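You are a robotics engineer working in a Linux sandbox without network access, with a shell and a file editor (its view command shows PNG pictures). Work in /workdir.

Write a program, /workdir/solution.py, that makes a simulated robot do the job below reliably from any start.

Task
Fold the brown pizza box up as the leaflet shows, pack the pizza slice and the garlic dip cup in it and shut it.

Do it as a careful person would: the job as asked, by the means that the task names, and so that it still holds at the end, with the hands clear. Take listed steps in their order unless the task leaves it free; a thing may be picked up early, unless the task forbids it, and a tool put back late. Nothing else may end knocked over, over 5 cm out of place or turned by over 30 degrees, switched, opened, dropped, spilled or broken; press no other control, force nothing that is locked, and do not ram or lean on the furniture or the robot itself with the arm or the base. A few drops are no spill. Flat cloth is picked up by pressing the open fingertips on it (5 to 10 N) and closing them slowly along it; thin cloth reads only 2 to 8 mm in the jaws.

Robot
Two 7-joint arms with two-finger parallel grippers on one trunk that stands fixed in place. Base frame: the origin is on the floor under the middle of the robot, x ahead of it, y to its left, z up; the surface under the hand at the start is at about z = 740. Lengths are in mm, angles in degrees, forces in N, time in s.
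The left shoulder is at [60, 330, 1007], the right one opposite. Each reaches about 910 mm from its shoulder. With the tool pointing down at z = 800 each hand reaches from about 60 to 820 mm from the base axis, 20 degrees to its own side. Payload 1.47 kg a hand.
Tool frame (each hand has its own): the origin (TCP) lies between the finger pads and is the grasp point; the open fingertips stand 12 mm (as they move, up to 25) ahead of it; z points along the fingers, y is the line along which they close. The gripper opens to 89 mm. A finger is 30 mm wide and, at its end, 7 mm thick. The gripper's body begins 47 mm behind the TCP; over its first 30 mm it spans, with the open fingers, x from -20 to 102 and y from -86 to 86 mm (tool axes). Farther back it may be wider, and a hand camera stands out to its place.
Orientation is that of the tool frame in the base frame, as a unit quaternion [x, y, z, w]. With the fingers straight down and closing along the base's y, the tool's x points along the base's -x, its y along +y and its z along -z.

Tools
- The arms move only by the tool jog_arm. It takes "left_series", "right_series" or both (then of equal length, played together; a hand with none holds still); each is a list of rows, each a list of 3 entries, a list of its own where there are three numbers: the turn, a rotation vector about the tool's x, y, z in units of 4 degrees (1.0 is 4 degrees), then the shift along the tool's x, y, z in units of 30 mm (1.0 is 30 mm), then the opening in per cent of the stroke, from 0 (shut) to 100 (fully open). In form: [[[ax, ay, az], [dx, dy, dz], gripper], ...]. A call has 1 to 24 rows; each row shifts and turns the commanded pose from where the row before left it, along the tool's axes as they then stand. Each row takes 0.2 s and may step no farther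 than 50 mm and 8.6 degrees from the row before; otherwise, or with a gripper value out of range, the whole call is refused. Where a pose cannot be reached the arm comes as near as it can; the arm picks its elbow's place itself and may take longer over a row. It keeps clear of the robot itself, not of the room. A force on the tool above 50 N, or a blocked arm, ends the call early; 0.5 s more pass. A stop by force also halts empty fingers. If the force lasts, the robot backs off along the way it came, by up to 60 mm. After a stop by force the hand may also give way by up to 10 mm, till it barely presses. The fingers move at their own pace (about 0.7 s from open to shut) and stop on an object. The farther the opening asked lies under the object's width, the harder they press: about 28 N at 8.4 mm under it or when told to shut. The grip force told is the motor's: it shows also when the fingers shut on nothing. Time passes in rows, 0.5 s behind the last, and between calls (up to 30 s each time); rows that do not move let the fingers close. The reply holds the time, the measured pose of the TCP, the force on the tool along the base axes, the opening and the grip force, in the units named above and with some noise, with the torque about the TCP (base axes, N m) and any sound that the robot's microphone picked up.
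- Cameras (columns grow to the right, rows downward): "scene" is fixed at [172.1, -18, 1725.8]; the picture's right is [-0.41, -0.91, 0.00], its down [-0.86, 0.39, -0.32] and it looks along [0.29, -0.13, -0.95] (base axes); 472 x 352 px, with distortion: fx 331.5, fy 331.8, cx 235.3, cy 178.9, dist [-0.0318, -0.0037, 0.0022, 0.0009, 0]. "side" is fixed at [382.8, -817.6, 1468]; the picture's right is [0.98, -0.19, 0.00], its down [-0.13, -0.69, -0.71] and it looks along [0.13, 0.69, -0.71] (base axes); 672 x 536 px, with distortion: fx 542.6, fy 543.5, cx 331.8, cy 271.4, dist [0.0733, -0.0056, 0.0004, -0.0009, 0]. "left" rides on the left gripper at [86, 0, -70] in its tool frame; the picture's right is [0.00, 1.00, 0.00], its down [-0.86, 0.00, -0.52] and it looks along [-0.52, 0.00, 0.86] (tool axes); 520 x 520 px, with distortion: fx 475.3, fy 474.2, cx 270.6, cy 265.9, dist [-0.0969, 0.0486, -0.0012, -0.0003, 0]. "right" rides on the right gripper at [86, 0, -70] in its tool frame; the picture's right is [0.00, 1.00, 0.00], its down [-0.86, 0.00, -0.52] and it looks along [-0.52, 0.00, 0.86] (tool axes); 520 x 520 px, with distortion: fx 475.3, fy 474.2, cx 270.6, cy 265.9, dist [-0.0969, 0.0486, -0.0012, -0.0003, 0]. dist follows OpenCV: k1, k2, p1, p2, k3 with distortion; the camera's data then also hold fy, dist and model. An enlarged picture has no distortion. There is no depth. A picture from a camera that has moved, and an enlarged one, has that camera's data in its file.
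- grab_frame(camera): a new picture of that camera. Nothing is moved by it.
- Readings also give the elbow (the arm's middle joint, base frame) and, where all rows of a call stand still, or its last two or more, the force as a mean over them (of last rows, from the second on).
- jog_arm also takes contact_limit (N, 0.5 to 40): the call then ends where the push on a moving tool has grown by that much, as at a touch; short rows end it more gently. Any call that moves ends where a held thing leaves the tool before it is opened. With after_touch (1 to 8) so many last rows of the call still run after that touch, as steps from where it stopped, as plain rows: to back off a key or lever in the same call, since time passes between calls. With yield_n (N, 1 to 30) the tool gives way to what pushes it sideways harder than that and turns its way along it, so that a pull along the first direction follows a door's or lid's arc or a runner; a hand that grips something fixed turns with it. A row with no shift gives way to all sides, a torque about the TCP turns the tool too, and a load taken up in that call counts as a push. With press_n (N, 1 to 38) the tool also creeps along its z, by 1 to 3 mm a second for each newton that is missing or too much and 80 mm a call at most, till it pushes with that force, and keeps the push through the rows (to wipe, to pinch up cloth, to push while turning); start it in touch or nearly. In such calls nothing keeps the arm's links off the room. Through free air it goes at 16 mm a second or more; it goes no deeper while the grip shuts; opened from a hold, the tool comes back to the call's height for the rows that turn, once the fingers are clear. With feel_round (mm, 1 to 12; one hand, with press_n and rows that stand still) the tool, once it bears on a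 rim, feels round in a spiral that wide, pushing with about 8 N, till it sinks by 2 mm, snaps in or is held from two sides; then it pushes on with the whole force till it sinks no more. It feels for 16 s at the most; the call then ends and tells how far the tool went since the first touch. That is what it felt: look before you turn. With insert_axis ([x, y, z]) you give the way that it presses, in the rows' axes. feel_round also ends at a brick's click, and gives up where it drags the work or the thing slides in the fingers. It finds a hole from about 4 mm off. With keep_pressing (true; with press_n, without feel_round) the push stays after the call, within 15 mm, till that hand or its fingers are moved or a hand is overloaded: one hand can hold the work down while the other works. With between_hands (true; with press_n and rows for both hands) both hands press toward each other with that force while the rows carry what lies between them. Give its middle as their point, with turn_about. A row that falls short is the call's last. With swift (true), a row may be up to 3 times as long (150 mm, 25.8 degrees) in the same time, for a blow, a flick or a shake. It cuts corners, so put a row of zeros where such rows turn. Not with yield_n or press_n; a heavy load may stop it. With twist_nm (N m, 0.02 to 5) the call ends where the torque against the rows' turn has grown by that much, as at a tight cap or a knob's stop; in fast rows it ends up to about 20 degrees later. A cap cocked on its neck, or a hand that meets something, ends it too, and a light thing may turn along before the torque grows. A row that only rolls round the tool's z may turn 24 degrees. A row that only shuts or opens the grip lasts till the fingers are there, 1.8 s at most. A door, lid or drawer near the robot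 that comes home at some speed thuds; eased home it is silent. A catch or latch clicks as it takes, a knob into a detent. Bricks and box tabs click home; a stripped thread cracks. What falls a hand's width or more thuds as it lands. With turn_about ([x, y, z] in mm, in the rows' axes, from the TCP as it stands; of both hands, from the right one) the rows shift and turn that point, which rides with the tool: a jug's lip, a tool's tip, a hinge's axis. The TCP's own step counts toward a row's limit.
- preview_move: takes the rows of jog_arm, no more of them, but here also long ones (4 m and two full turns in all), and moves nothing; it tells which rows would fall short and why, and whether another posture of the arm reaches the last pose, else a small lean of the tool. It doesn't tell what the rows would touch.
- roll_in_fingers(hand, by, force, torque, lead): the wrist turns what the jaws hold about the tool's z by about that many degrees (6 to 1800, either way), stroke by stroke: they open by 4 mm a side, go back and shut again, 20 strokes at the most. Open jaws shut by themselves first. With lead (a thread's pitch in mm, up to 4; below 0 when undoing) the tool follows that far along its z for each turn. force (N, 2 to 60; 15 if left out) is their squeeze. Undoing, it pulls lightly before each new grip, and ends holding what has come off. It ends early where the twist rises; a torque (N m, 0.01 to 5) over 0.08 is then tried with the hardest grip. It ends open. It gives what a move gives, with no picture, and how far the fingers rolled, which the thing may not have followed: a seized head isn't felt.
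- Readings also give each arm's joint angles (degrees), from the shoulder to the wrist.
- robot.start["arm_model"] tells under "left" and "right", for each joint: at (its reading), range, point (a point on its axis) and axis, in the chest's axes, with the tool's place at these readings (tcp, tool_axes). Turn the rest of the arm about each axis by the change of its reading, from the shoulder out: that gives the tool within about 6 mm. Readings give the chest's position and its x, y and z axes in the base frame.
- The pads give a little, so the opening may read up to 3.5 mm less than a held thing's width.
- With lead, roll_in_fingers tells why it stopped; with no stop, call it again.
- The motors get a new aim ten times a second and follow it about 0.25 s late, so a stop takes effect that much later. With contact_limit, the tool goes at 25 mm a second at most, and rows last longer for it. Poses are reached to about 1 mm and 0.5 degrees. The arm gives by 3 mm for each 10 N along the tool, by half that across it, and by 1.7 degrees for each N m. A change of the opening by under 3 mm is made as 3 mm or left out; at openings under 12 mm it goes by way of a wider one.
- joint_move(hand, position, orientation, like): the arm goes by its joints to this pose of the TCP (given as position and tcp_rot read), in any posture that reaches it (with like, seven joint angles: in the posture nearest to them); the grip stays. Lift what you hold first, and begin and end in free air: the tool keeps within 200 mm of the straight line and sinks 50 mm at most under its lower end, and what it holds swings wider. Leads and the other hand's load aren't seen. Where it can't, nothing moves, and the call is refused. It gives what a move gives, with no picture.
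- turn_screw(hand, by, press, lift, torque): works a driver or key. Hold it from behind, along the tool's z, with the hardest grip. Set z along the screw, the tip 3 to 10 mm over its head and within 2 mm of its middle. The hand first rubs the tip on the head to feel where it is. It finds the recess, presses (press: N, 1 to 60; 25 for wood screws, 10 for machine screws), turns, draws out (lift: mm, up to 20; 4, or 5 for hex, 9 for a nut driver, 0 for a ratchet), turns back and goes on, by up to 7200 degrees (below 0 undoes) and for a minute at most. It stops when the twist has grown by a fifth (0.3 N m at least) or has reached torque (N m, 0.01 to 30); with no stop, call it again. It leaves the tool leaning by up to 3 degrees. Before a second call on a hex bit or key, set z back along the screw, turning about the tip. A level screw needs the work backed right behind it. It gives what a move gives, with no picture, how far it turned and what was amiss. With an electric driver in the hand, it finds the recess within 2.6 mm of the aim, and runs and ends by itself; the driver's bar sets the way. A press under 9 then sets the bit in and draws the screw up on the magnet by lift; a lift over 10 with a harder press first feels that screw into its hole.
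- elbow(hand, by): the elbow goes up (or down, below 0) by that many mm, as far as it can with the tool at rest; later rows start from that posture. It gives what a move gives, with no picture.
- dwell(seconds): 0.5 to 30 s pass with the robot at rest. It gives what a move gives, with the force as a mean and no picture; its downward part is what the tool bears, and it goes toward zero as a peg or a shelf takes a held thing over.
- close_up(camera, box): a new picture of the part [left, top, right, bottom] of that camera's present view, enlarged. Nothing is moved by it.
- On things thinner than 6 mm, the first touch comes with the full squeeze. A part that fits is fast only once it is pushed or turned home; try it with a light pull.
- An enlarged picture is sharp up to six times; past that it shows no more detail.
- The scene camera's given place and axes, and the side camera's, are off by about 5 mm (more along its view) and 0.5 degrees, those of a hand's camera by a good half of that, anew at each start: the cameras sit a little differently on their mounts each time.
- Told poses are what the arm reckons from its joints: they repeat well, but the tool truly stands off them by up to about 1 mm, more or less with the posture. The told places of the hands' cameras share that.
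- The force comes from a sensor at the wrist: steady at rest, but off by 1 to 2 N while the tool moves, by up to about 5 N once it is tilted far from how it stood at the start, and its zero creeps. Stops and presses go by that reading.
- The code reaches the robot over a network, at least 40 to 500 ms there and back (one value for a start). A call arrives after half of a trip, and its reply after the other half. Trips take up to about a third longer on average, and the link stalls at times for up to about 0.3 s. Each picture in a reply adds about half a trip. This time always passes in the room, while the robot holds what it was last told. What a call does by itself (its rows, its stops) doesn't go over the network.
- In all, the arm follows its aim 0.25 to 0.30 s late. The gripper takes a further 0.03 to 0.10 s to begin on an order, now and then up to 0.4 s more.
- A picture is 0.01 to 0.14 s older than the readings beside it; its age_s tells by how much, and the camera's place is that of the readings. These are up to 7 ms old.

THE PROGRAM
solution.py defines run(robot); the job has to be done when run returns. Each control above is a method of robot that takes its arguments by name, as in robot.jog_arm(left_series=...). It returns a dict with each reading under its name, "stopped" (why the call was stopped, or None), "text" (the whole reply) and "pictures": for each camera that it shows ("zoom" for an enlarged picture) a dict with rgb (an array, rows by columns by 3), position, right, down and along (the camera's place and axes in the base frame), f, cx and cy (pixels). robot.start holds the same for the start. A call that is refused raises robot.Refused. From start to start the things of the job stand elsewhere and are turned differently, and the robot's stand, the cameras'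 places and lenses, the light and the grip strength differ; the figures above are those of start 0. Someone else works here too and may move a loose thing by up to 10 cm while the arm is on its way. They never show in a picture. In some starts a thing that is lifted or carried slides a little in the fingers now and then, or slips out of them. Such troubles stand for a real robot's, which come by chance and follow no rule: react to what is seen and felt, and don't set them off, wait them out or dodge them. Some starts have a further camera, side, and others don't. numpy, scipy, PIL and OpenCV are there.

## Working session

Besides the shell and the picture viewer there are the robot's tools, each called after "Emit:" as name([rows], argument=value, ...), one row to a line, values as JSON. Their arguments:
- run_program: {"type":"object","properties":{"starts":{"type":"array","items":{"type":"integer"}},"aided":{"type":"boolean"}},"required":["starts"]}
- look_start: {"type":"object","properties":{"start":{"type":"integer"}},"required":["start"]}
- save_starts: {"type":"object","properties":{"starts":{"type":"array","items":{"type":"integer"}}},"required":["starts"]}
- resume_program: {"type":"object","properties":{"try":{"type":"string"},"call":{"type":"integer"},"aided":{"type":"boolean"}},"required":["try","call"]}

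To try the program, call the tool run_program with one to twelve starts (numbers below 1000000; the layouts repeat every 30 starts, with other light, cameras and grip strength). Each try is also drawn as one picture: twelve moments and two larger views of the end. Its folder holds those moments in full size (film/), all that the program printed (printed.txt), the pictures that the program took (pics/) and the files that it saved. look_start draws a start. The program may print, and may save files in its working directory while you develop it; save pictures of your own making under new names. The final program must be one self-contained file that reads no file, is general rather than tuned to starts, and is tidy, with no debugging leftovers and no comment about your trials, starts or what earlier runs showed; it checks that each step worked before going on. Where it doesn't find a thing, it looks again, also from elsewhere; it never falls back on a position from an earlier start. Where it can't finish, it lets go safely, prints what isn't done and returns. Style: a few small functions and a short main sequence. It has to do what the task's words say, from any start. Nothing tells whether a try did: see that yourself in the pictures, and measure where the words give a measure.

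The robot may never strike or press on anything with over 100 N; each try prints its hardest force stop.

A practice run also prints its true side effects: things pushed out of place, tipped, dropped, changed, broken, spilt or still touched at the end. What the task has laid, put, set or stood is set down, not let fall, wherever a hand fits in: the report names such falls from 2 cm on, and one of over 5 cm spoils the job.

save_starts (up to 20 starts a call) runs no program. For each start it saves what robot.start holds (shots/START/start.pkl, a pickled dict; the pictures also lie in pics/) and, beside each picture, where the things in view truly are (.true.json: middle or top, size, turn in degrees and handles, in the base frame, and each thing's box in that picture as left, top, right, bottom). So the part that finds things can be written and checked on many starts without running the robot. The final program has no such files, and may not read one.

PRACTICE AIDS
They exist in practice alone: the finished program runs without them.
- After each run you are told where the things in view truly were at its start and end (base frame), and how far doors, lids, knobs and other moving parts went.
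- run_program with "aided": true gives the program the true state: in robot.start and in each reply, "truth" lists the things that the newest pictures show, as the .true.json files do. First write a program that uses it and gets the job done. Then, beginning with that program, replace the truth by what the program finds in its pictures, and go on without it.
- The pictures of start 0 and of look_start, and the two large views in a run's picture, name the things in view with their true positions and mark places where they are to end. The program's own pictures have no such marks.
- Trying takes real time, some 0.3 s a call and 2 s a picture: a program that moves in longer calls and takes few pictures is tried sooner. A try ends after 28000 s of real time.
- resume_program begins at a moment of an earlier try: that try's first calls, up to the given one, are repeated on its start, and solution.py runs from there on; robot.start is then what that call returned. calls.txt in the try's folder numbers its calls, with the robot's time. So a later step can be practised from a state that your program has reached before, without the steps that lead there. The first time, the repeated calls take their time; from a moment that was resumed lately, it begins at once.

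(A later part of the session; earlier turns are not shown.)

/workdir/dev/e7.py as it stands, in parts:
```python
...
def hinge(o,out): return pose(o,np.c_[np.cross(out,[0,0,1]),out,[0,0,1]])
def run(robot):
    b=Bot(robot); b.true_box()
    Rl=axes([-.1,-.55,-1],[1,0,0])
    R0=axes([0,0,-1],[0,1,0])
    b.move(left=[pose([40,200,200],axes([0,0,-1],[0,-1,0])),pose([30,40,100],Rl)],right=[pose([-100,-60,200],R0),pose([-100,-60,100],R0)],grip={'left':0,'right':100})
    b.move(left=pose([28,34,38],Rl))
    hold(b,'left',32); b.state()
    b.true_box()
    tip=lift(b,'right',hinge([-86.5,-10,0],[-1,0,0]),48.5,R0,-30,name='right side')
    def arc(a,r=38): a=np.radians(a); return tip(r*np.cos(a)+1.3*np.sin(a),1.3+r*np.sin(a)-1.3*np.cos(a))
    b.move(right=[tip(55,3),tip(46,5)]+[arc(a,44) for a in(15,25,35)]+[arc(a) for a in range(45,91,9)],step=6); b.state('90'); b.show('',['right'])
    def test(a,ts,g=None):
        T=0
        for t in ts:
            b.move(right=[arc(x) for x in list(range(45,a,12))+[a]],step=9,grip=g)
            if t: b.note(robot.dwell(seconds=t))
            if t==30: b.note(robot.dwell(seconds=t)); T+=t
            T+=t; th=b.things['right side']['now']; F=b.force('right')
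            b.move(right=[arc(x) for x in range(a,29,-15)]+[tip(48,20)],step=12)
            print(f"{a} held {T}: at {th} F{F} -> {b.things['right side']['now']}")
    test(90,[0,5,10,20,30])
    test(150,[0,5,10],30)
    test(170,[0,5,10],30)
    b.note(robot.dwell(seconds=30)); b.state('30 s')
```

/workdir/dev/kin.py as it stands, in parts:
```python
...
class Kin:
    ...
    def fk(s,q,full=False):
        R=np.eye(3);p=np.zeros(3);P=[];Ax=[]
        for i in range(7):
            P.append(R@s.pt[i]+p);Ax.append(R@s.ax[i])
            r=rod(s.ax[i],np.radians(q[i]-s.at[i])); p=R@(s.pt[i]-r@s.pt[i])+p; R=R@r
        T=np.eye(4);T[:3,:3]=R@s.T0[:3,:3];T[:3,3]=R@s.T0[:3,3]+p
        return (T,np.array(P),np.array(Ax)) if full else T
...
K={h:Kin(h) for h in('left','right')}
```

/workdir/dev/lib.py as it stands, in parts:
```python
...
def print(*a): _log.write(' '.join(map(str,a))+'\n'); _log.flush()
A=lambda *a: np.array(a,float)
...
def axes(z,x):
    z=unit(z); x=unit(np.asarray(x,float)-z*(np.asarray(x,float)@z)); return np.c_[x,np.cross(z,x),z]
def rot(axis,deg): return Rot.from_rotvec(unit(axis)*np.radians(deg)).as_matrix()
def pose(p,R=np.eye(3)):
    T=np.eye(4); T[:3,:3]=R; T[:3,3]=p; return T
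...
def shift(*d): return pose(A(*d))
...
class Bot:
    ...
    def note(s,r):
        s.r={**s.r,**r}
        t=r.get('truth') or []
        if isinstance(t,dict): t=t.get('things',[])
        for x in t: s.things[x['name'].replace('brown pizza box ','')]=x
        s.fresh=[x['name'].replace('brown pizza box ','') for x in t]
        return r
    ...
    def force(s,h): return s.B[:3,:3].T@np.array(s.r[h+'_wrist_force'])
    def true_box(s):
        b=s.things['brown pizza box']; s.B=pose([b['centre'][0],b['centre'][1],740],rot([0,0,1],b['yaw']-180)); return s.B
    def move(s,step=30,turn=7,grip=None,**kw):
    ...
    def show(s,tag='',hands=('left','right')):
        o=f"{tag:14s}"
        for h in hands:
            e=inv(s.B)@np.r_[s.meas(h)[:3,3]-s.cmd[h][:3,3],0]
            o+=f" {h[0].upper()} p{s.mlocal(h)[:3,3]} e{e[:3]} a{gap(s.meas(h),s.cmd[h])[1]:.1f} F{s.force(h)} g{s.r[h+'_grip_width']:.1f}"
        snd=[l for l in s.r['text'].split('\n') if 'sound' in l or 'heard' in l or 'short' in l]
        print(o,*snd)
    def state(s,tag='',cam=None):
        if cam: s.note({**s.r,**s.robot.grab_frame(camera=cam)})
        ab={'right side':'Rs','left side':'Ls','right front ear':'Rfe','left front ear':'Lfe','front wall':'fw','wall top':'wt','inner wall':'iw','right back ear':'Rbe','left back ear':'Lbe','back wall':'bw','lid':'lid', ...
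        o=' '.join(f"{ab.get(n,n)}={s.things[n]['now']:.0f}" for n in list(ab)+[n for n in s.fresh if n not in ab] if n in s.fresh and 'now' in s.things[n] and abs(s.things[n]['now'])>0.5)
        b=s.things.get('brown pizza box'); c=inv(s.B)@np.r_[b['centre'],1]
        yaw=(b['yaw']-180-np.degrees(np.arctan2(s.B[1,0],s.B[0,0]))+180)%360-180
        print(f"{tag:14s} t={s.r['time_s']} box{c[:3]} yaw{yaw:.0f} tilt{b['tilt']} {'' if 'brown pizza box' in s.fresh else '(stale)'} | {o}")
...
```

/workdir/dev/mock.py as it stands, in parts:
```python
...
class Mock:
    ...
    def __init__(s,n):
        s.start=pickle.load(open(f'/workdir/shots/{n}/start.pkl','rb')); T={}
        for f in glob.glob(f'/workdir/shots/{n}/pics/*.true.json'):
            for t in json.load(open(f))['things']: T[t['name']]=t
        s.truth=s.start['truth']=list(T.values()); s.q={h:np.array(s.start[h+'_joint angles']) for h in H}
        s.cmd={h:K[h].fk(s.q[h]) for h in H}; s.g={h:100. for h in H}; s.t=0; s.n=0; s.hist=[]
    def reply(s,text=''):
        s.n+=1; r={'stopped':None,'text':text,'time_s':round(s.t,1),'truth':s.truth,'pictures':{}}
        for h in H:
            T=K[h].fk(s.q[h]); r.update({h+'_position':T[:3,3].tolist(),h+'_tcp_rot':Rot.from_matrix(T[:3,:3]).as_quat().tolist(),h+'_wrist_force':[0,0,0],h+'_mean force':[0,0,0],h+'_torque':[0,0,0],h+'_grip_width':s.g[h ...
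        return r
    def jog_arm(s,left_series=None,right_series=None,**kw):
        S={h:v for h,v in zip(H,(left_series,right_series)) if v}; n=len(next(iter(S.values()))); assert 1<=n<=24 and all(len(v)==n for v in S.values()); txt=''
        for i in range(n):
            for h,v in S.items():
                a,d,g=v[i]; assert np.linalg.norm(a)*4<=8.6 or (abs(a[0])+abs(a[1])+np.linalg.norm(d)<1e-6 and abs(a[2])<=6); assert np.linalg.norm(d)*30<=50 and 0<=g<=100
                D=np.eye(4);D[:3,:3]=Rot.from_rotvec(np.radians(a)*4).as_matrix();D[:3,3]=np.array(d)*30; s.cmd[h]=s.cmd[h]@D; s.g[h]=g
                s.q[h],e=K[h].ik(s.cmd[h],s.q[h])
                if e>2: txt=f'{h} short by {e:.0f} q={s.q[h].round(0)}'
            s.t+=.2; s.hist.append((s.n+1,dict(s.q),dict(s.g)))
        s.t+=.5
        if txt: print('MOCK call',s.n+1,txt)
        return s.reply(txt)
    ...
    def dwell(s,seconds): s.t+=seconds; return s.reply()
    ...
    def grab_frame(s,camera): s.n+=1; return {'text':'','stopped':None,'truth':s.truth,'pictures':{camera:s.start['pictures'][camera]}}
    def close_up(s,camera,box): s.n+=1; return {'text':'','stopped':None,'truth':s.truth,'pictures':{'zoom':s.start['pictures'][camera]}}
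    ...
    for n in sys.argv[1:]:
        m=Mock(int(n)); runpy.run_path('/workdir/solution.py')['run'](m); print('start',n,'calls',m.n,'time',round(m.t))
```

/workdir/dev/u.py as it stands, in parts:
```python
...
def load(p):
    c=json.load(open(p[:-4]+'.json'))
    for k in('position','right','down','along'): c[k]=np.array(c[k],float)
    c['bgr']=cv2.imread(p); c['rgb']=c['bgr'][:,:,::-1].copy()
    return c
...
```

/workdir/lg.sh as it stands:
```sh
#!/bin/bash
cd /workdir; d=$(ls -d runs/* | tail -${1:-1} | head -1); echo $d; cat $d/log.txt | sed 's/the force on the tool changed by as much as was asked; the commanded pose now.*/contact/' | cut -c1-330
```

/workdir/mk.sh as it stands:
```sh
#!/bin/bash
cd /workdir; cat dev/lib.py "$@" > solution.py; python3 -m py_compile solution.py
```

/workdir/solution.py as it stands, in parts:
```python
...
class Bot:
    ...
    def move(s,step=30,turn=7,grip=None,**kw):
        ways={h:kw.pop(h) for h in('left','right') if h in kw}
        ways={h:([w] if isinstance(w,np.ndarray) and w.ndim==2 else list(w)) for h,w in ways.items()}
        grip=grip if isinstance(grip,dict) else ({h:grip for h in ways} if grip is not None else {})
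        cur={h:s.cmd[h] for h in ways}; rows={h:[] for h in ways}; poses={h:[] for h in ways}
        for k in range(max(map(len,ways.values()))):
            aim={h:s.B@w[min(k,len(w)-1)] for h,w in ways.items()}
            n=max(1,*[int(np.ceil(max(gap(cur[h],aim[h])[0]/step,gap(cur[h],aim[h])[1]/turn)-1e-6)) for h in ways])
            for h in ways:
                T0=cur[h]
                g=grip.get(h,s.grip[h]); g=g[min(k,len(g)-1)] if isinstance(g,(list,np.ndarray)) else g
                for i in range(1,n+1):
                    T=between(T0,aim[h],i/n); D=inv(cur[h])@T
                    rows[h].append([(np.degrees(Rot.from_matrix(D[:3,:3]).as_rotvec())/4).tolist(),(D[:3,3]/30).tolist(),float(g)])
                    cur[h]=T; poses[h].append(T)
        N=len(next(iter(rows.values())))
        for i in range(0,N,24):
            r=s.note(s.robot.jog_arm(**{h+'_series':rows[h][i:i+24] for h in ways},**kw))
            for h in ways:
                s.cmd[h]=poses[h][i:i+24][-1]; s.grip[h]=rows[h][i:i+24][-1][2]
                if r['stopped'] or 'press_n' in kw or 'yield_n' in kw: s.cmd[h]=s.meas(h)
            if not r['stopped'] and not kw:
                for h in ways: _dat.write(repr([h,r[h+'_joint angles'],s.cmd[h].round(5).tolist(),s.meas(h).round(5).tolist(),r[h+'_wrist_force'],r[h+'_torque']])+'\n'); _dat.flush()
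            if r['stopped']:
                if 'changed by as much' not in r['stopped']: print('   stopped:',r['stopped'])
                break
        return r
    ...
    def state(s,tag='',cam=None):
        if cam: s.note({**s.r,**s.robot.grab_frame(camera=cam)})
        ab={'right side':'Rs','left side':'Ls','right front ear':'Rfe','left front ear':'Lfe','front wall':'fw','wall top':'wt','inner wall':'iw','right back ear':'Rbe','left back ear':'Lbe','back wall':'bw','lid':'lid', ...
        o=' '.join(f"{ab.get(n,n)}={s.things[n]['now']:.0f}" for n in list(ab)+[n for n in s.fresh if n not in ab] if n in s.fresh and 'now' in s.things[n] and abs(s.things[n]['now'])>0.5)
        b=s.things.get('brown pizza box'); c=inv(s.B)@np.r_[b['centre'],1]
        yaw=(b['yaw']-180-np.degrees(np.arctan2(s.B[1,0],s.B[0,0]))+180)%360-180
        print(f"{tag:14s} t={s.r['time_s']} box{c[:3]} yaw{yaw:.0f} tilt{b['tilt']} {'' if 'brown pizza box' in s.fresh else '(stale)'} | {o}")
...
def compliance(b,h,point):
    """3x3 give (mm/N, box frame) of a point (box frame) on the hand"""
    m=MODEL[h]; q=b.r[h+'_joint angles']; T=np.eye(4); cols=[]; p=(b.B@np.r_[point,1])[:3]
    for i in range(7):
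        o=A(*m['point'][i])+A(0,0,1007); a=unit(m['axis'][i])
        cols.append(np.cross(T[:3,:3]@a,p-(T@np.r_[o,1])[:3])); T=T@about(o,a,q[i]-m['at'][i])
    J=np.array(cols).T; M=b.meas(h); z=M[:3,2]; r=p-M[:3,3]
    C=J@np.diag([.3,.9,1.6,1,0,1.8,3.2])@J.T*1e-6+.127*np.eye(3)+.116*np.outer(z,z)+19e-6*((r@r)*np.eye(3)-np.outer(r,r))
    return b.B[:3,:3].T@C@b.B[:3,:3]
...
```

```bash
cd /workdir; sed -n 12,24p runs/019_start1/calls.txt; python3 - <<'EOF'
s=open('dev/e7.py').read()
i=s.index('def run(robot)')
s=s[:i]+'''def run(robot):
    b=Bot(robot); b.true_box()
    R0=axes([0,0,-1],[0,1,0]); Hf=hinge([-86.5,-10,0],[-1,0,0]); ex,ey,ez=Hf[:3,:3].T; o=Hf[:3,3]
    R1=rot(ex,-2)@rot(ey,-30)@R0
    off=A(15*np.sign(-R1[2,0]),np.sign(R1[:,1]@ey)*44.4,12.5)
    tip=lambda y,z: pose(o+ey*y+ez*z,R1)@shift(*-off)
    def arc(a,L=48.5,r=37):
        c,s=np.cos(np.radians(a)),np.sin(np.radians(a))
        return tip(L*c+1.3*s-2,np.clip(L*s-9,2,r)) if a<=90 else tip(r*c+1.3*s-2,1.3+r*s-1.3*c)
    b.move(right=[tip(55,2)]+[arc(a) for a in range(15,91,9)],step=6); b.state('90'); b.show('',['right'])
    def test(a,ts,g=None):
        T=0
        for t in ts:
            b.move(right=[arc(x) for x in list(range(33,a,12))+[a]],step=9,grip=g)
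            if t: b.note(robot.dwell(seconds=t))
            if t==30: b.note(robot.dwell(seconds=t)); T+=t
            T+=t; th=b.things['right side']['now']; F=b.force('right')
            b.move(right=[arc(x) for x in range(a,29,-15)]+[tip(48,20)],step=12)
            print(f"{a} held {T}: at {th} F{F} -> {b.things['right side']['now']}")
    test(90,[0,5,10,20,30])
    test(150,[0,5,10])
    test(170,[0,5,10])
    b.note(robot.dwell(seconds=30)); b.state('30 s')
'''
open('dev/e7.py','w').write(s)
EOF
./mk.sh dev/e7.py
```

```text
12 23.0 s jog_arm
13 24.4 s jog_arm
14 25.4 s jog_arm
15 27.1 s jog_arm
16 28.5 s jog_arm
17 29.9 s jog_arm
18 31.3 s jog_arm
19 32.8 s jog_arm
20 35.0 s jog_arm
21 39.8 s jog_arm
22 42.2 s jog_arm
23 44.4 s jog_arm
24 46.6 s jog_arm
```

Emit:
resume_program(try="019_start1", call=20, aided=true)

```text
start 1: the program ran to its end; ended at 280 s after 33 calls; force stops 0; side effects: lunch box is still touched; picture: runs/020_start1/film.png
truly, at the start (base frame, mm): brown pizza box middle [450.0, -114.0, 741.0], turned 177.0 degrees; pizza slice middle [629.0, 47.0, 750.0], turned 40.0 degrees; brown pizza box inside top [449.0, -116.0, 743.0], turned 177.0 degrees; garlic dip cup middle [530.0, 166.0, 752.0], turned -55.0 degrees; brown pizza box back wall middle [443.0, -229.0, 741.0], turned to -0.0 degrees (shut 90.0, open 0.0); brown pizza box inner wall middle [459.0, 56.0, 741.0], turned to 0.0 degrees (shut 90.0, open 0.0); brown pizza box right side middle [339.0, -108.0, 741.0], turned to 0.0 degrees (shut 90.0, open 0.0); brown pizza box right back ear middle [333.0, -223.0, 741.0], turned to 0.0 degrees (shut 90.0, open 0.0); brown pizza box wall top middle [457.0, 29.0, 741.0], turned to -0.0 degrees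 (shut 90.0, open 0.0); brown pizza box left side middle [560.0, -120.0, 741.0], turned to 0.0 degrees (shut 90.0, open 0.0); brown pizza box left back ear middle [554.0, -235.0, 741.0], turned to 0.0 degrees (shut 90.0, open 0.0); brown pizza box front wall middle [456.0, 2.0, 741.0], turned to -0.0 degrees (shut 90.0, open 0.0); brown pizza box right front ear middle [345.0, 9.0, 741.0], turned to -0.0 degrees (shut 90.0, open 0.0); brown pizza box lid middle [437.0, -340.0, 741.0], turned to 0.0 degrees (shut 90.0, open 0.0); brown pizza box right lid wing middle [337.0, -338.0, 741.0], turned to 0.0 degrees (shut 90.0, open 0.0); brown pizza box left front ear middle [566.0, -2.0, 741.0], turned to -0.0 degrees (shut 90.0, open 0.0)
truly, at the end (base frame, mm): brown pizza box middle [454.0, -116.0, 741.0], turned 178.0 degrees; pizza slice middle [629.0, 47.0, 750.0], turned 40.0 degrees; brown pizza box inside top [454.0, -118.0, 743.0], turned 178.0 degrees; garlic dip cup middle [530.0, 166.0, 752.0], turned -55.0 degrees; brown pizza box right side middle [370.0, -113.0, 766.0], turned to 95.6 degrees (shut 90.0, open 0.0); brown pizza box front wall middle [458.0, 0.0, 742.0], turned to 0.1 degrees (shut 90.0, open 0.0); brown pizza box left side middle [564.0, -121.0, 742.0], turned to 0.2 degrees (shut 90.0, open 0.0); brown pizza box right back ear middle [347.0, -220.0, 767.0], turned to -42.7 degrees (shut 90.0, open 0.0); brown pizza box right front ear middle [354.0, -2.0, 767.0], turned to -42.7 degrees (shut 90.0, open 0.0); brown pizza box wall top middle [459.0, 27.0, 742.0], turned to -0.0 degrees (shut 90.0, open 0.0); brown pizza box left front ear middle [569.0, -3.0, 742.0], turned to 0.0 degrees (shut 90.0, open 0.0); brown pizza box inner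 wall middle [461.0, 54.0, 742.0], turned to -0.0 degrees (shut 90.0, open 0.0); brown pizza box back wall middle [449.0, -232.0, 742.0], turned to 0.1 degrees (shut 90.0, open 0.0); brown pizza box left back ear middle [559.0, -236.0, 742.0], turned to 0.2 degrees (shut 90.0, open 0.0); brown pizza box right lid wing middle [344.0, -341.0, 742.0], turned to -0.0 degrees (shut 90.0, open 0.0); brown pizza box lid middle [444.0, -342.0, 742.0], turned to -0.1 degrees (shut 90.0, open 0.0)
truly, parts that move: brown pizza box back wall turns from 90 (shut) to 0 (open) degrees: -0 at the start, -0 to 0.2 on the way, 0.1 at the end; brown pizza box inner wall turns from 90 (shut) to 0 (open) degrees: 0 at the start, 0 to 0 on the way, -0 at the end; brown pizza box right side turns from 90 (shut) to 0 (open) degrees: 0 at the start, 0 to 159.7 on the way, 95.6 at the end; brown pizza box right back ear turns from 90 (shut) to 0 (open) degrees: 0 at the start, -74.9 to 0 on the way, -42.7 at the end; brown pizza box wall top turns from 90 (shut) to 0 (open) degrees: -0 at the start, -0 to -0 on the way, -0 at the end; brown pizza box left side turns from 90 (shut) to 0 (open) degrees: 0 at the start, 0 to 0.2 on the way, 0.2 at the end; brown pizza box left back ear turns from 90 (shut) to 0 (open) degrees: 0 at the start, 0 to 0.2 on the way, 0.2 at the end; brown pizza box front wall turns from 90 (shut) to 0 (open) degrees: -0 at the start, -0 to 0.1 on the way, 0.1 at the end
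```

```bash
cd /workdir; ./lg.sh 1
```

```text
runs/020_start1
90             t=40.5 box[ 0. -0.  1.] yaw0 tilt0  | Rs=86
               R p[-46.9  -2.7  56.7] e[-2.3  0.5 -0.2] a0.2 F[-3.3 -0.2 -0.4] g88.8
90 held 0: at 88.3 F[-4.3 -0.3  0.9] -> 45.4
90 held 5: at 89.9 F[-4.  -0.2  2.2] -> 51.4
90 held 15: at 89.1 F[-3.7 -0.7  1.6] -> 51.4
90 held 35: at 89.2 F[-3.5 -0.3  1.3] -> 51.4
90 held 95: at 88.8 F[-3.4 -0.6  0.8] -> 51.4
150 held 0: at 140.6 F[-7.4 -2.3 10.7] -> 72.5
150 held 5: at 143.7 F[-5.3 -1.8  8.1] -> 84.3
150 held 15: at 142.9 F[-4.8 -0.9  6.6] -> 85.0
170 held 0: at 150.6 F[-9.2 -2.3 24.8] -> 88.2
170 held 5: at 159.5 F[-4.3 -1.9 11.9] -> 94.7
170 held 15: at 159.7 F[-4.3 -0.5 12.3] -> 95.6
30 s           t=279.4 box[ 1. -1.  1.] yaw0 tilt0  | Rs=96 Rfe=-43 Rbe=-43
```

```bash
cd /workdir; cat > dev/reach.py <<'EOF'
import sys,json,glob;sys.path.insert(0,'dev')
from kin import *
def things(n):
    T={}
    for f in glob.glob(f'/workdir/shots/{n}/pics/*.true.json'):
        for t in json.load(open(f))['things']: T[t['name']]=t
    return T
if __name__=='__main__':
  for n in range(30):
    T=things(n); b=T['brown pizza box']; a=np.radians(b['yaw']-180); R=np.array([[np.cos(a),-np.sin(a)],[np.sin(a),np.cos(a)]]); c=np.array(b['centre'][:2])
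    loc=lambda k: (R.T@(np.array(T[k]['centre'][:2])-c)).round() if k in T else None
    w=lambda X,Y: c+R@[X,Y]
    lf=[k for k in T if 'leaf' in k]
    dl=lambda p: np.linalg.norm(p-[60,330]); dr=lambda p: np.linalg.norm(p-[60,-330])
    print(n,c,f"{b['yaw']-180:.0f}",'slice',loc('pizza slice'),(T['pizza slice']['yaw']-b['yaw'])%180 if 'pizza slice' in T else '','cup',loc('garlic dip cup'),'leaf',[(loc(k),round((T[k]['yaw']-b['yaw'])%360)) for k in lf],f"L:base {dl(w(0,0)):.0f} lid {dl(w(0,-200)):.0f} R:far {dr(w(135,0)):.0f} flap {dr(w(0,-353)):.0f}")
EOF
python3 dev/reach.py; python3 -c "
import sys;sys.path.insert(0,'dev')
from kin import *
print(K['left'].rng, K['left'].pt)"
```

```text
0 [ 490. -152.] -36 slice [ 22. 277.] 123.0 cup [-225.  236.] leaf [] L:base 646 lid 716 R:far 548 flap 247
1 [ 450. -114.] -3 slice [170. 170.] 43.0 cup [ 65. 284.] leaf [] L:base 591 lid 747 R:far 565 flap 396
2 [ 523. -254.] 0 slice [ 24. 359.] 47.0 cup [ 75. 250.] leaf [] L:base 745 lid 911 R:far 603 flap 540
3 [ 522. -240.] -348 slice [107. 374.] 157.0 cup [-79. 266.] leaf [] L:base 734 lid 916 R:far 606 flap 593
4 [ 471. -180.] -13 slice [-23. 443.] 66.0 cup [-29. 262.] leaf [] L:base 655 lid 794 R:far 556 flap 384
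5 [ 492. -248.] -7 slice [170. 339.] 43.0 cup [-124.  313.] leaf [(array([374.,   6.]), 93)] L:base 722 lid 877 R:far 570 flap 473
6 [478. -62.] -7 slice [ 53. 371.] 153.0 cup [-103.  300.] leaf [] L:base 573 lid 710 R:far 607 flap 384
7 [405.  31.] -334 slice [334. 167.] 53.0 cup [154. 188.] leaf [(array([ 249., -257.]), 80)] L:base 457 lid 645 R:far 628 flap 502
8 [514. -96.] -345 slice [ 88. 237.] 93.0 cup [ 67. 350.] leaf [] L:base 623 lid 799 R:far 643 flap 556
9 [532. -98.] -24 slice [ 41. 269.] 72.0 cup [-158.  300.] leaf [] L:base 637 lid 725 R:far 621 flap 341
10 [619. -76.] -352 slice [ -3. 283.] 179.0 cup [-114.  214.] leaf [] L:base 691 lid 842 R:far 744 flap 616
11 [ 503. -161.] -13 slice [-24. 282.] 13.0 cup [-151.  253.] leaf [] L:base 661 lid 793 R:far 591 flap 403
12 [ 456. -120.] -10 slice [ 61. 329.] 113.0 cup [-98. 256.] leaf [] L:base 599 lid 741 R:far 561 flap 362
13 [ 369. -182.] -358 slice [136. 335.] 90.0 cup [ 74. 243.] leaf [(array([359.,  -4.]), 106)] L:base 598 lid 779 R:far 469 flap 381
14 [474.  -7.] -345 slice [258. 281.] 161.0 cup [-24. 267.] leaf [] L:base 534 lid 706 R:far 652 flap 506
15 [ 414. -158.] -357 slice [153. 338.] 10.0 cup [ 15. 331.] leaf [(array([294., -73.]), 100)] L:base 603 lid 778 R:far 521 flap 414
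16 [ 379. -266.] -338 slice [242. 271.] 105.0 cup [ 66. 283.] leaf [] L:base 676 lid 875 R:far 459 flap 522
17 [ 489. -157.] -349 slice [118. 353.] 32.0 cup [-45. 369.] leaf [(array([298., -36.]), 80)] L:base 649 lid 828 R:far 596 flap 526
18 [ 516. -165.] -36 slice [-206.  247.] 169.0 cup [-302.  332.] leaf [] L:base 673 lid 739 R:far 572 flap 276
19 [484. -18.] -359 slice [ 50. 332.] 82.0 cup [ 56. 246.] leaf [] L:base 549 lid 695 R:far 641 flap 432
20 [ 449. -111.] -19 slice [ 17. 250.] 116.0 cup [-196.  305.] leaf [] L:base 588 lid 708 R:far 545 flap 297
21 [ 356. -142.] -345 slice [199. 313.] 72.0 cup [ 64. 314.] leaf [] L:base 557 lid 751 R:far 481 flap 416
22 [515. -68.] -10 slice [ 89. 259.] 49.0 cup [-132.  205.] leaf [] L:base 605 lid 728 R:far 635 flap 403
23 [ 433. -188.] -4 slice [ 90. 252.] 57.0 cup [-18. 370.] leaf [] L:base 638 lid 802 R:far 525 flap 407
24 [457. -84.] -10 slice [-80. 255.] 178.0 cup [113. 342.] leaf [(array([306.,  13.]), 115)] L:base 574 lid 710 R:far 575 flap 351
25 [ 447. -214.] -25 slice [-15. 379.] 171.0 cup [-153.  261.] leaf [(array([310.,  61.]), 101)] L:base 668 lid 786 R:far 513 flap 313
26 [ 388. -192.] -353 slice [ 23. 377.] 144.0 cup [184. 282.] leaf [] L:base 616 lid 802 R:far 487 flap 428
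27 [457.  50.] -25 slice [190. 232.] 171.0 cup [-102.  292.] leaf [] L:base 486 lid 557 R:far 612 flap 255
28 [488.  40.] -5 slice [283.  65.] 111.0 cup [ 79. 301.] leaf [] L:base 517 lid 639 R:far 667 flap 398
29 [ 534. -169.] -341 slice [101. 273.] 116.0 cup [203. 143.] leaf [] L:base 688 lid 874 R:far 636 flap 614
[[-175.  175.]
 [-116.  118.]
 [-175.  175.]
 [  -3.  181.]
 [-175.  175.]
 [ -95.  178.]
 [-175.  175.]] [[  60.   330.  1007. ]
 [  60.   330.  1007. ]
 [  23.5  367.  1295.4]
 [  69.2  342.6 1304.3]
 [ 376.3  173.6 1282.9]
 [ 376.3  173.6 1282.9]
 [ 442.4  136.2 1185.9]]
```

```bash
cd /workdir; cat > dev/lib.py <<'EOF'
import numpy as np, cv2
from scipy.spatial.transform import Rotation as Rot
np.set_printoptions(precision=1,suppress=True,linewidth=200)
_log=open('log.txt','w')
def print(*a): _log.write(' '.join(map(str,a))+'\n'); _log.flush()
A=lambda *a: np.array(a,float)
X,Y,Z=np.eye(3)
HANDS=('left','right')
def cs(deg): return np.cos(np.radians(deg)),np.sin(np.radians(deg))
def unit(v): v=np.asarray(v,float); return v/np.linalg.norm(v)
def axes(z,x):
    z=unit(z); x=unit(np.asarray(x,float)-z*(np.asarray(x,float)@z)); return np.c_[x,np.cross(z,x),z]
def rot(axis,deg): return Rot.from_rotvec(unit(axis)*np.radians(deg)).as_matrix()
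def pose(p,R=np.eye(3)):
    T=np.eye(4); T[:3,:3]=R; T[:3,3]=p; return T
def about(point,axis,deg):
    R=rot(axis,deg); return pose(np.asarray(point,float)-R@np.asarray(point,float),R)
inv=np.linalg.inv
def between(T0,T1,t):
    w=Rot.from_matrix(T0[:3,:3].T@T1[:3,:3]).as_rotvec()
    return pose(T0[:3,3]+t*(T1[:3,3]-T0[:3,3]),T0[:3,:3]@Rot.from_rotvec(w*t).as_matrix())
def gap(T0,T1):
    return np.linalg.norm(T1[:3,3]-T0[:3,3]),np.degrees(Rot.from_matrix(T0[:3,:3].T@T1[:3,:3]).magnitude())
STROKE=88.8
def reach(w): return float(np.interp(w/STROKE,[0,.12,.25,.5,.75,1],[24.3,25,25.2,23.7,19.4,12.5]))
def facing(x,lean=0):
    """fingers down, camera toward x, body leaning away from the camera's side"""
    c,s=cs(lean); return axes(unit(x)*s-Z*c,x)
def finger(p,R,w,side=None,corner=0):
    """waypoint with a fingertip at p: pad edge of the finger lying toward side"""
    return pose(np.asarray(p,float)-R@tip_of(R,w,side,corner),R),w
def tip_of(R,w,side=None,corner=0):
    return A(15*corner,0 if side is None else np.sign(R[:,1]@side)*w/2,reach(w))
class Bot:
    def __init__(s,robot):
        s.robot=robot; s.r=robot.start; s.B=np.eye(4); s.things={}; s.n=0
        s.cmd={h:s.meas(h) for h in HANDS}
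        s.w={h:float(np.clip(s.r[h+'_grip_width'],0,STROKE)) for h in HANDS}
        s.note(s.r); s.n=0
    def note(s,r):
        s.r={**s.r,**r}; s.n+=1
        t=r.get('truth') or []
        if isinstance(t,dict): t=t.get('things',[])
        for x in t: s.things[x['name'].replace('brown pizza box ','')]=x
        s.fresh=[x['name'].replace('brown pizza box ','') for x in t]
        return r
    def meas(s,h): return pose(s.r[h+'_position'],Rot.from_quat(s.r[h+'_tcp_rot']).as_matrix())
    def local(s,h): return inv(s.B)@s.cmd[h]
    def mlocal(s,h): return inv(s.B)@s.meas(h)
    def force(s,h): return s.B[:3,:3].T@np.array(s.r[h+'_wrist_force'])
    def true_box(s):
        b=s.things['brown pizza box']; s.B=pose([b['centre'][0],b['centre'][1],740],rot(Z,b['yaw']-180)); return s.B
    def move(s,step=40,turn=8,**kw):
        """each hand: list of waypoints (pose in the box frame, opening in mm)"""
        ways={h:kw.pop(h) for h in HANDS if h in kw}
        legs={h:[] for h in ways}
        for h,way in ways.items():
            T0,w0=s.cmd[h],s.w[h]
            for T,w in way:
                T=s.B@T; d,a=gap(T0,T); n=max(1,int(np.ceil(max(d/step,a/turn)-1e-6)))
                legs[h]+=[(between(T0,T,i/n),w0+(w-w0)*i/n) for i in range(1,n+1)]; T0,w0=T,w
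        N=max(map(len,legs.values()))
        for leg in legs.values(): leg+=leg[-1:]*(N-len(leg))
        for i in range(0,N,24):
            rows={}
            for h,leg in legs.items():
                part=leg[i:i+24]; steps=[inv(a)@T for a,(T,_) in zip([s.cmd[h]]+[T for T,_ in part],part)]
                rows[h+'_series']=[[(np.degrees(Rot.from_matrix(D[:3,:3]).as_rotvec())/4).tolist(),(D[:3,3]/30).tolist(),float(np.clip(100*w/STROKE,0,100))] for D,(_,w) in zip(steps,part)]
            r=s.note(s.robot.jog_arm(**rows,**kw))
            for h,leg in legs.items():
                s.cmd[h],s.w[h]=leg[i:i+24][-1]
                if r['stopped'] or 'press_n' in kw or 'yield_n' in kw: s.cmd[h]=s.meas(h)
            for l in r['text'].split('\n'):
                if any(k in l for k in('sound','heard','short','click')): print('   >>',l[:200])
            if r['stopped']:
                if 'changed by as much' not in r['stopped']: print('   stopped:',r['stopped'])
                break
        return r
    def go(s,h,*way,**kw): return s.move(**{h:way},**kw)
    def here(s,h,d=(0,0,0),w=None): return pose(d)@s.local(h),s.w[h] if w is None else w
    def nudge(s,h,d,**kw): return s.go(h,s.here(h,d),**kw)
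    def wait(s,t): return s.note(s.robot.dwell(seconds=t))
    def show(s,tag='',hands=HANDS):
        o=f"{tag:12s}"
        for h in hands:
            e=s.B[:3,:3].T@(s.meas(h)[:3,3]-s.cmd[h][:3,3])
            o+=f" {h[0].upper()} p{s.mlocal(h)[:3,3]} e{e} a{gap(s.meas(h),s.cmd[h])[1]:.1f} F{s.force(h)} g{s.r[h+'_grip_width']:.1f}"
        print(o)
    def angles(s):
        ab={'right side':'Rs','left side':'Ls','right front ear':'Rfe','left front ear':'Lfe','front wall':'fw','wall top':'wt','inner wall':'iw','right back ear':'Rbe','left back ear':'Lbe','back wall':'bw','lid':'lid','right lid wing':'Rw','left lid wing':'Lw'}
        return ' '.join(f"{ab.get(n,n)}={s.things[n]['now']:.0f}" for n in list(ab)+[n for n in s.fresh if n not in ab] if n in s.fresh and 'now' in s.things[n] and abs(s.things[n]['now'])>0.5)
    def state(s,tag='',cam=None):
        if cam: s.note({**s.r,**s.robot.grab_frame(camera=cam)})
        b=s.things.get('brown pizza box'); c=inv(s.B)@np.r_[b['centre'],1]
        yaw=(b['yaw']-180-np.degrees(np.arctan2(s.B[1,0],s.B[0,0]))+180)%360-180
        print(f"{tag:12s} #{s.n} t={s.r['time_s']} box{c[:3]} yaw{yaw:.0f} tilt{b['tilt']} {'' if 'brown pizza box' in s.fresh else '(stale)'} | {s.angles()}")
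    def snap(s,cam,name,centre=(0,0,20),size=200):
        s.cams=getattr(s,'cams',dict(s.robot.start.get('pictures') or {}))
        c=s.cams.get(cam)
        if c is None or cam in HANDS: c=s.cams[cam]=s.note({**s.r,**s.robot.grab_frame(camera=cam)})['pictures'][cam]
        if cam in('scene','side'):
            d=(s.B@np.r_[centre,1])[:3]-c['position']; z=d@c['along']; u=c['cx']+c['f']*(d@c['right'])/z; v=c['cy']+c['f']*(d@c['down'])/z; w=size*c['f']/z
            H,W=c['rgb'].shape[:2]
            c=s.note({**s.r,**s.robot.close_up(camera=cam,box=[int(max(0,u-w)),int(max(0,v-.8*w)),int(min(W,u+w)),int(min(H,v+.8*w))])})['pictures']['zoom']
        cv2.imwrite(f'snap_{s.n:03d}{name}.png',c['rgb'][:,:,::-1])
        s.state(name)
MODEL={'left': {'at': [45.38, -10.21, -17.0, 116.02, -3.09, 73.77, -150.45], 'point': [[60.0, 330.0, 0.0], [60.0, 330.0, 0.0], [23.5, 367.0, 288.4], [69.2, 342.6, 297.3], [376.3, 173.6, 275.9], [376.3, 173.6, 275.9], [442.4, 136.2, 178.9]], 'axis': [[0.0, 0.0, -1.0], [0.7118, 0.7024, 0.0], [0.1245, -0.1261, -0.9842], [0.4785, 0.8765, -0.0518], [-0.8357, 0.4728, 0.2794], [0.4924, 0.8704, 0.0], [-0.0001, 0.0, 1.0]], 'tcp': [442.4, 136.2, 29.1]}, 'right': {'at': [83.37, -27.51, -49.19, 118.7, -20.81, 80.67, -138.89], 'point': [[60.0, -330.0, 0.0], [60.0, -330.0, 0.0], [44.4, -464.4, 259.9], [87.4, -438.8, 275.7], [368.9, -229.6, 292.1], [368.9, -229.6, 292.1], [426.4, -179.7, 195.1]], 'axis': [[0.0, 0.0, 1.0], [-0.9933, 0.1154, 0.0], [-0.0533, -0.4588, 0.8869], [-0.5717, 0.7423, 0.3496], [0.7438, 0.6487, -0.1611], [-0.6575, 0.7535, -0.0011], [0.0015, -0.0002, -1.0]], 'tcp': [426.6, -179.7, 45.3]}}
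def compliance(b,h,point):
    """3x3 give (mm/N, box frame) of a point (box frame) on the hand"""
    m=MODEL[h]; q=b.r[h+'_joint angles']; T=np.eye(4); cols=[]; p=(b.B@np.r_[point,1])[:3]
    for i in range(7):
        o=A(*m['point'][i])+A(0,0,1007); a=unit(m['axis'][i])
        cols.append(np.cross(T[:3,:3]@a,p-(T@np.r_[o,1])[:3])); T=T@about(o,a,q[i]-m['at'][i])
    J=np.array(cols).T; M=b.meas(h); z=M[:3,2]; r=p-M[:3,3]
    C=J@np.diag([.3,.9,1.6,1,0,1.8,3.2])@J.T*1e-6+.127*np.eye(3)+.116*np.outer(z,z)+19e-6*((r@r)*np.eye(3)-np.outer(r,r))
    return b.B[:3,:3].T@C@b.B[:3,:3]
EOF
cat > dev/steps.py <<'EOF'
INWARD={'left':-Y,'right':Y}
def push(b,h,tip,shift,force):
    """move the tool's point tip by shift and bring the force on it to force"""
    now=(b.mlocal(h)@np.r_[tip,1])[:3]
    b.nudge(h,shift-compliance(b,h,now)@(force-b.force(h)),step=3)
def hold(b,h,x,y,N,w=44,lean=40):
    R=facing(INWARD[h],lean); tip=tip_of(R,w,None,-1)
    b.go(h,finger([x,y,75],R,w,None,-1),finger([x,y,10],R,w,None,-1))
    F0=b.force(h)
    b.nudge(h,-20*Z,step=3,contact_limit=3)
    for k in range(4):
        F=b.force(h)-F0
        if abs(N-F[2])<3 and np.hypot(*F[:2])<2.5: break
        push(b,h,tip,0*Z,F0+Z*min(N,F[2]+16))
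    b.show(f'hold{F0}',[h])
    b.go(h,*[b.here(h)]*3,press_n=N,keep_pressing=True,insert_axis=(-R[2]).tolist()); b.show('keep',[h])
def let_go(b,h):
    b.nudge(h,12*Z,step=4); b.nudge(h,70*Z)
def lift(b,h,o,out,L,R,N,top):
    """raise a flat flap, hinged at o, by the grip of a pad on its edge"""
    o=A(*o); R=rot(np.cross(out,Z),-2)@R; tip=tip_of(R,STROKE,out,-1)
    at=lambda y,z: finger(o+out*y+Z*z,R,STROKE,out,-1)
    height=lambda: (b.mlocal(h)@np.r_[tip,1])[2]
    b.go(h,at(L+6,75),at(L+6,6)); F0=b.force(h)
    b.nudge(h,-12*Z,step=2,contact_limit=2); z0=height()
    b.nudge(h,-7*out-Z,step=3)
    for k in range(4):
        if (b.force(h)-F0)@out>N-1: break
        push(b,h,tip,-out,F0+N*out+2*Z)
    print(f' lift z0={z0:.1f} F0={F0} F={b.force(h)-F0}')
    for k in range(9):
        th=np.degrees(np.arcsin(np.clip((height()-z0)/L,0,1)))
        if th>top: break
        (c0,s0),(c,s)=cs(th),cs(th+8*min(1,70/L)); ft=min(240,18*(th+8))/L
        push(b,h,tip,L*((c-c0)*out+(s-s0)*Z),F0+(N*c+ft*s)*out+(N*s-ft*c)*Z)
        print(f"  z={height()-z0:.1f} F={b.force(h)-F0} {b.angles()}")
        if (b.force(h)-F0)@out<2: break
    return at
def arc(a,L,r):
    c,s=cs(a)
    return (L*c+1.3*s-2,np.clip(L*s-9,2,r)) if a<=90 else (r*c+1.3*s-2,1.3+r*s-1.3*c)
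def fold_side(b,sx):
    h='right'; at=lift(b,h,(86.5*sx,-25,0),sx*X,48.5,facing(Y,40),12,33)
    b.nudge(h,24*sx*X-5*Z,step=4); b.state('released'); b.true_box()
    b.go(h,at(55,2),*[at(*arc(a,48.5,37)) for a in [*range(15,135,9),140]],step=6); b.wait(3); b.show('bent',[h]); b.state()
    b.go(h,*[at(*arc(a,48.5,37)) for a in range(125,60,-15)],at(25,70),step=12); b.state('side')
def sides(b):
    b.move(left=[(pose([0,200,220],facing(-Y)),44)],right=[(pose([0,-150,220],facing(Y)),STROKE)])
    hold(b,'left',0,35,32)
    for sx in(-1,1): b.true_box(); fold_side(b,sx)
    b.nudge('right',A(0,-60,40)); let_go(b,'left'); b.state('sides')
def fold_ear(b,h,sx,sy,bend):
    R=facing(INWARD[h],25); o=A(86.5*sx,88.5*sy,0); u=-sx*X; v=sy*Y
    def at(a,w,z=36,r=35,clear=0):
        c,s=cs(a); back=5*np.clip((100-a)/20,0,1); t=1.3+clear
        return finger(o+u*(r*s-t*c-back)+v*(r*c+t*s)+Z*z,R,w,u,1)
    w=35*cs(bend)[1]+2.6
    b.go(h,at(0,60,85,clear=22),at(0,60,clear=22))
    b.go(h,*[at(a,np.interp(a,[100,bend],[60,w])) for a in np.linspace(0,bend,16)],step=7); b.wait(3); b.show('ear',[h]); b.state()
    b.go(h,*[at(a,np.interp(a,[100,bend],[60,w])) for a in np.linspace(bend-15,70,5)],at(70,60,85),step=12); b.state('ear')
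def front_ears(b):
    b.true_box(); b.nudge('left',A(0,80,30)); hold(b,'right',0,-30,30)
    for sx in(-1,1): b.true_box(); fold_ear(b,'left',sx,1,146)
    b.snap('left','ears')
def front_wall(b):
    h='left'; b.true_box()
    b.go(h,(pose([0,170,130],facing(X,20)),STROKE))
    at=lift(b,h,(0,91.5,0),Y,101.5,facing(X,20),7,22)
    b.nudge(h,16*Y-5*Z,step=4); b.state('released'); b.true_box()
    b.go(h,at(108,2),at(99,3),*[at(101.5*cs(a)[0]-1,min(101.5*cs(a)[1]-12,56)) for a in range(15,93,7)],step=7); b.wait(1); b.show('up',[h]); b.snap('side','fwup')
    b.go(h,at(75,56),at(75,110),step=15); b.state('fw rel')
def run(robot):
    b=Bot(robot); b.true_box()
    for f in STAGES: globals()[f](b)
EOF
echo "STAGES=['sides','front_ears','front_wall']" > dev/go.py
cat > mk.sh <<'EOF'
#!/bin/bash
cd /workdir; { cat dev/lib.py dev/steps.py; python3 -c "import sys;print('STAGES=',sys.argv[1:])" "$@"; } > solution.py; python3 -m py_compile solution.py
EOF
python3 - <<'EOF'
s=open('dev/mock.py').read()
s=s.replace("if __name__=='__main__':",'''def boxpts(x,y,z,d=8):
    g=np.stack(np.meshgrid(*[np.linspace(a,b,max(2,int((b-a)/d)+2)) for a,b in(x,y,z)],indexing='ij'),-1); m=np.ones(g.shape[:3],bool); m[1:-1,1:-1,1:-1]=0; return g[m]
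_t=np.linspace(0,2*np.pi,28); FIX=np.vstack([boxpts((-20,37),(-53,53),(-125,-47)),boxpts((75,112),(-22,22),(-105,-65)),boxpts((30,80),(-12,12),(-125,-100)),boxpts((-58,-30),(-15,15),(-122,-85))]+[np.c_[42*np.cos(_t),42*np.sin(_t),0*_t+z] for z in range(-270,-120,10)])
def handpts(T,g):
    w=g*.444; z=np.interp(g,[0,12,25,50,75,100],[24.3,25,25.2,23.7,19.4,12.5]); k=53+g*.33
    F=np.vstack([boxpts((-15,15),(w,w+6),(z-40,z),6),boxpts((-15,15),(w,(w+6+k)/2),(z-52,z-40)),boxpts((-15,15),(w,k),(-77,z-52))])
    return np.vstack([FIX,F,F*[1,-1,1]])@T[:3,:3].T+T[:3,3]
def clearance(m):
    from scipy.spatial import cKDTree
    best={}
    for n,q,g in m.hist[::2]:
        P={}
        for h in H:
            T,J,_=K[h].fk(q[h],True); P[h]=handpts(T,g[h]); P[h+'a']=np.vstack([np.linspace(J[3],J[4],12),np.linspace(J[4],J[6],4)])
        t=cKDTree(P['left']); d=min(t.query(P['right'],distance_upper_bound=60)[0].min(),t.query(P['righta'])[0].min()-48,cKDTree(P['right']).query(P['lefta'])[0].min()-48,np.linalg.norm(P['lefta'][:,None]-P['righta'],axis=2).min()-96)
        best[n]=min(best.get(n,99),d)
    return {n:round(d) for n,d in best.items() if d<15}
if __name__=='__main__':''').replace("print('start',n,'calls',m.n,'time',round(m.t))","print('start',n,'calls',m.n,'time',round(m.t),'close',clearance(m) if not os.environ.get('FAST') else '','short',m.short)")
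s=s.replace("if txt: print('MOCK call',s.n+1,txt)","if txt: s.short.append((s.n+1,txt) if len(s.short)<2 else s.n+1)").replace("s.hist=[]","s.hist=[]; s.short=[]")
# ideal force: pretend contact so that loops end
open('dev/mock.py','w').write(s)
EOF
./mk.sh sides front_ears front_wall; time python3 dev/mock.py 1 2 10 0
```

```text
start 1 calls 69 time 124 close {9: 15, 15: 15, 22: 11, 65: 2, 66: 1, 69: 1} short []
start 2 calls 69 time 125 close {65: 1, 66: 1, 69: 1} short []
start 10 calls 69 time 126 close {21: 5, 22: 8, 65: 1, 66: 0, 69: 0} short []
start 0 calls 69 time 125 close {14: 10, 15: 5, 16: 6, 17: 8, 21: 9, 22: 2} short [(50, 'left short by 47 q=[ 25.  83.  24.  17.  -0.  80. -97.]'), (51, 'left short by 4 q=[ 25.  81.  25.  20.  -0.  82. -97.]'), 53, 55, 56, 57, 58, 59, 60, 61, 62, 63, 64, 65, 66, 69]
real	0m13.826s
user	0m12.058s
sys	0m1.580s
```

```bash
cd /workdir; python3 - <<'EOF'
s=open('dev/steps.py').read()
i=s.index('def front_ears'); j=s.index('def run(')
s=s[:i]+'''def front_ears(b):
    b.true_box(); b.nudge('left',A(0,80,30)); hold(b,'right',0,-60,30,lean=45)
    for sx in(-1,1): b.true_box(); fold_ear(b,'left',sx,1,146)
    b.snap('left','ears')
def front_wall(b):
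    h='left'; b.true_box(); R=facing(X,20)
    b.go(h,(pose([0,170,130],R),STROKE))
    at=lift(b,h,(-14,91.5,0),Y,101.5,R,7,22)
    b.nudge(h,16*Y-5*Z,step=4); b.state('released'); b.true_box()
    b.go(h,at(108,2),at(99,3),*[at(101.5*cs(a)[0]-1,min(101.5*cs(a)[1]-12,56),np.interp(a,[50,90],[STROKE,45])) for a in range(15,93,7)],step=7); b.wait(1); b.show('up',[h]); b.snap('side','fwup')
    b.go(h,at(40,56,70),at(78,56,STROKE),at(78,110),step=15); b.state('fw rel')
def roll(b):
    h='left'; b.true_box(); R0=facing(X,20)
    def at(a,r=32):
        (c1,s1),(c,s)=cs(a/2),cs(a); tilt=np.interp(a,[90,150],[15,0])
        y=91.5-6*s1-r*s+1.3*c+5*np.clip((100-a)/20,0,1); z=49.8+6*c1+r*c+1.3*s
        w=42 if a<90 else np.clip((94-y)/cs(tilt)[0],9,42)
        return finger([-14,y,z],rot(X,-tilt)@R0,w,-Y,-1)
    R=rot(X,-15)@R0; p=lambda y,z: finger([-14,y,z],R,42,-Y,-1)
    b.go(h,p(180,115),p(180,62)); b.go(h,p(150,62),p(125,75),at(0),step=8); b.show('0',[h]); b.state()
    for a0 in range(0,180,30):
        b.go(h,*[at(a) for a in range(a0+10,a0+31,10)],step=6); b.show(f'{a0+30}',[h]); b.state()
        if a0 in(60,120): b.snap('side',f'roll{a0+30}',(0,70,30),120)
    b.go(h,*[b.here(h,w=5)]*4); b.show('pinch',[h]); b.state(); b.wait(3)
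    b.go(h,*[b.here(h,w=30)]*3); b.state('open'); b.go(h,b.here(h,w=70)); b.state('open'); b.nudge(h,80*Z); b.snap('side','rolled',(0,70,30),120)
'''+s[j:]
s=s.replace("at=lambda y,z: finger(o+out*y+Z*z,R,STROKE,out,-1)","at=lambda y,z,w=STROKE: finger(o+out*y+Z*z,R,w,out,-1)")
s=s.replace("hold(b,'left',0,35,32)","hold(b,'left',0,35,32,lean=45)").replace("sx*X,48.5,facing(Y,40),12,33)","sx*X,48.5,facing(Y,42),12,33)")
open('dev/steps.py','w').write(s)
EOF
./mk.sh sides front_ears front_wall roll; time python3 dev/mock.py 1 2 10
```

```text
start 1 calls 85 time 143 close {} short []
start 2 calls 85 time 144 close {} short []
start 10 calls 85 time 145 close {} short []
real	0m6.404s
user	0m6.020s
sys	0m0.386s
```

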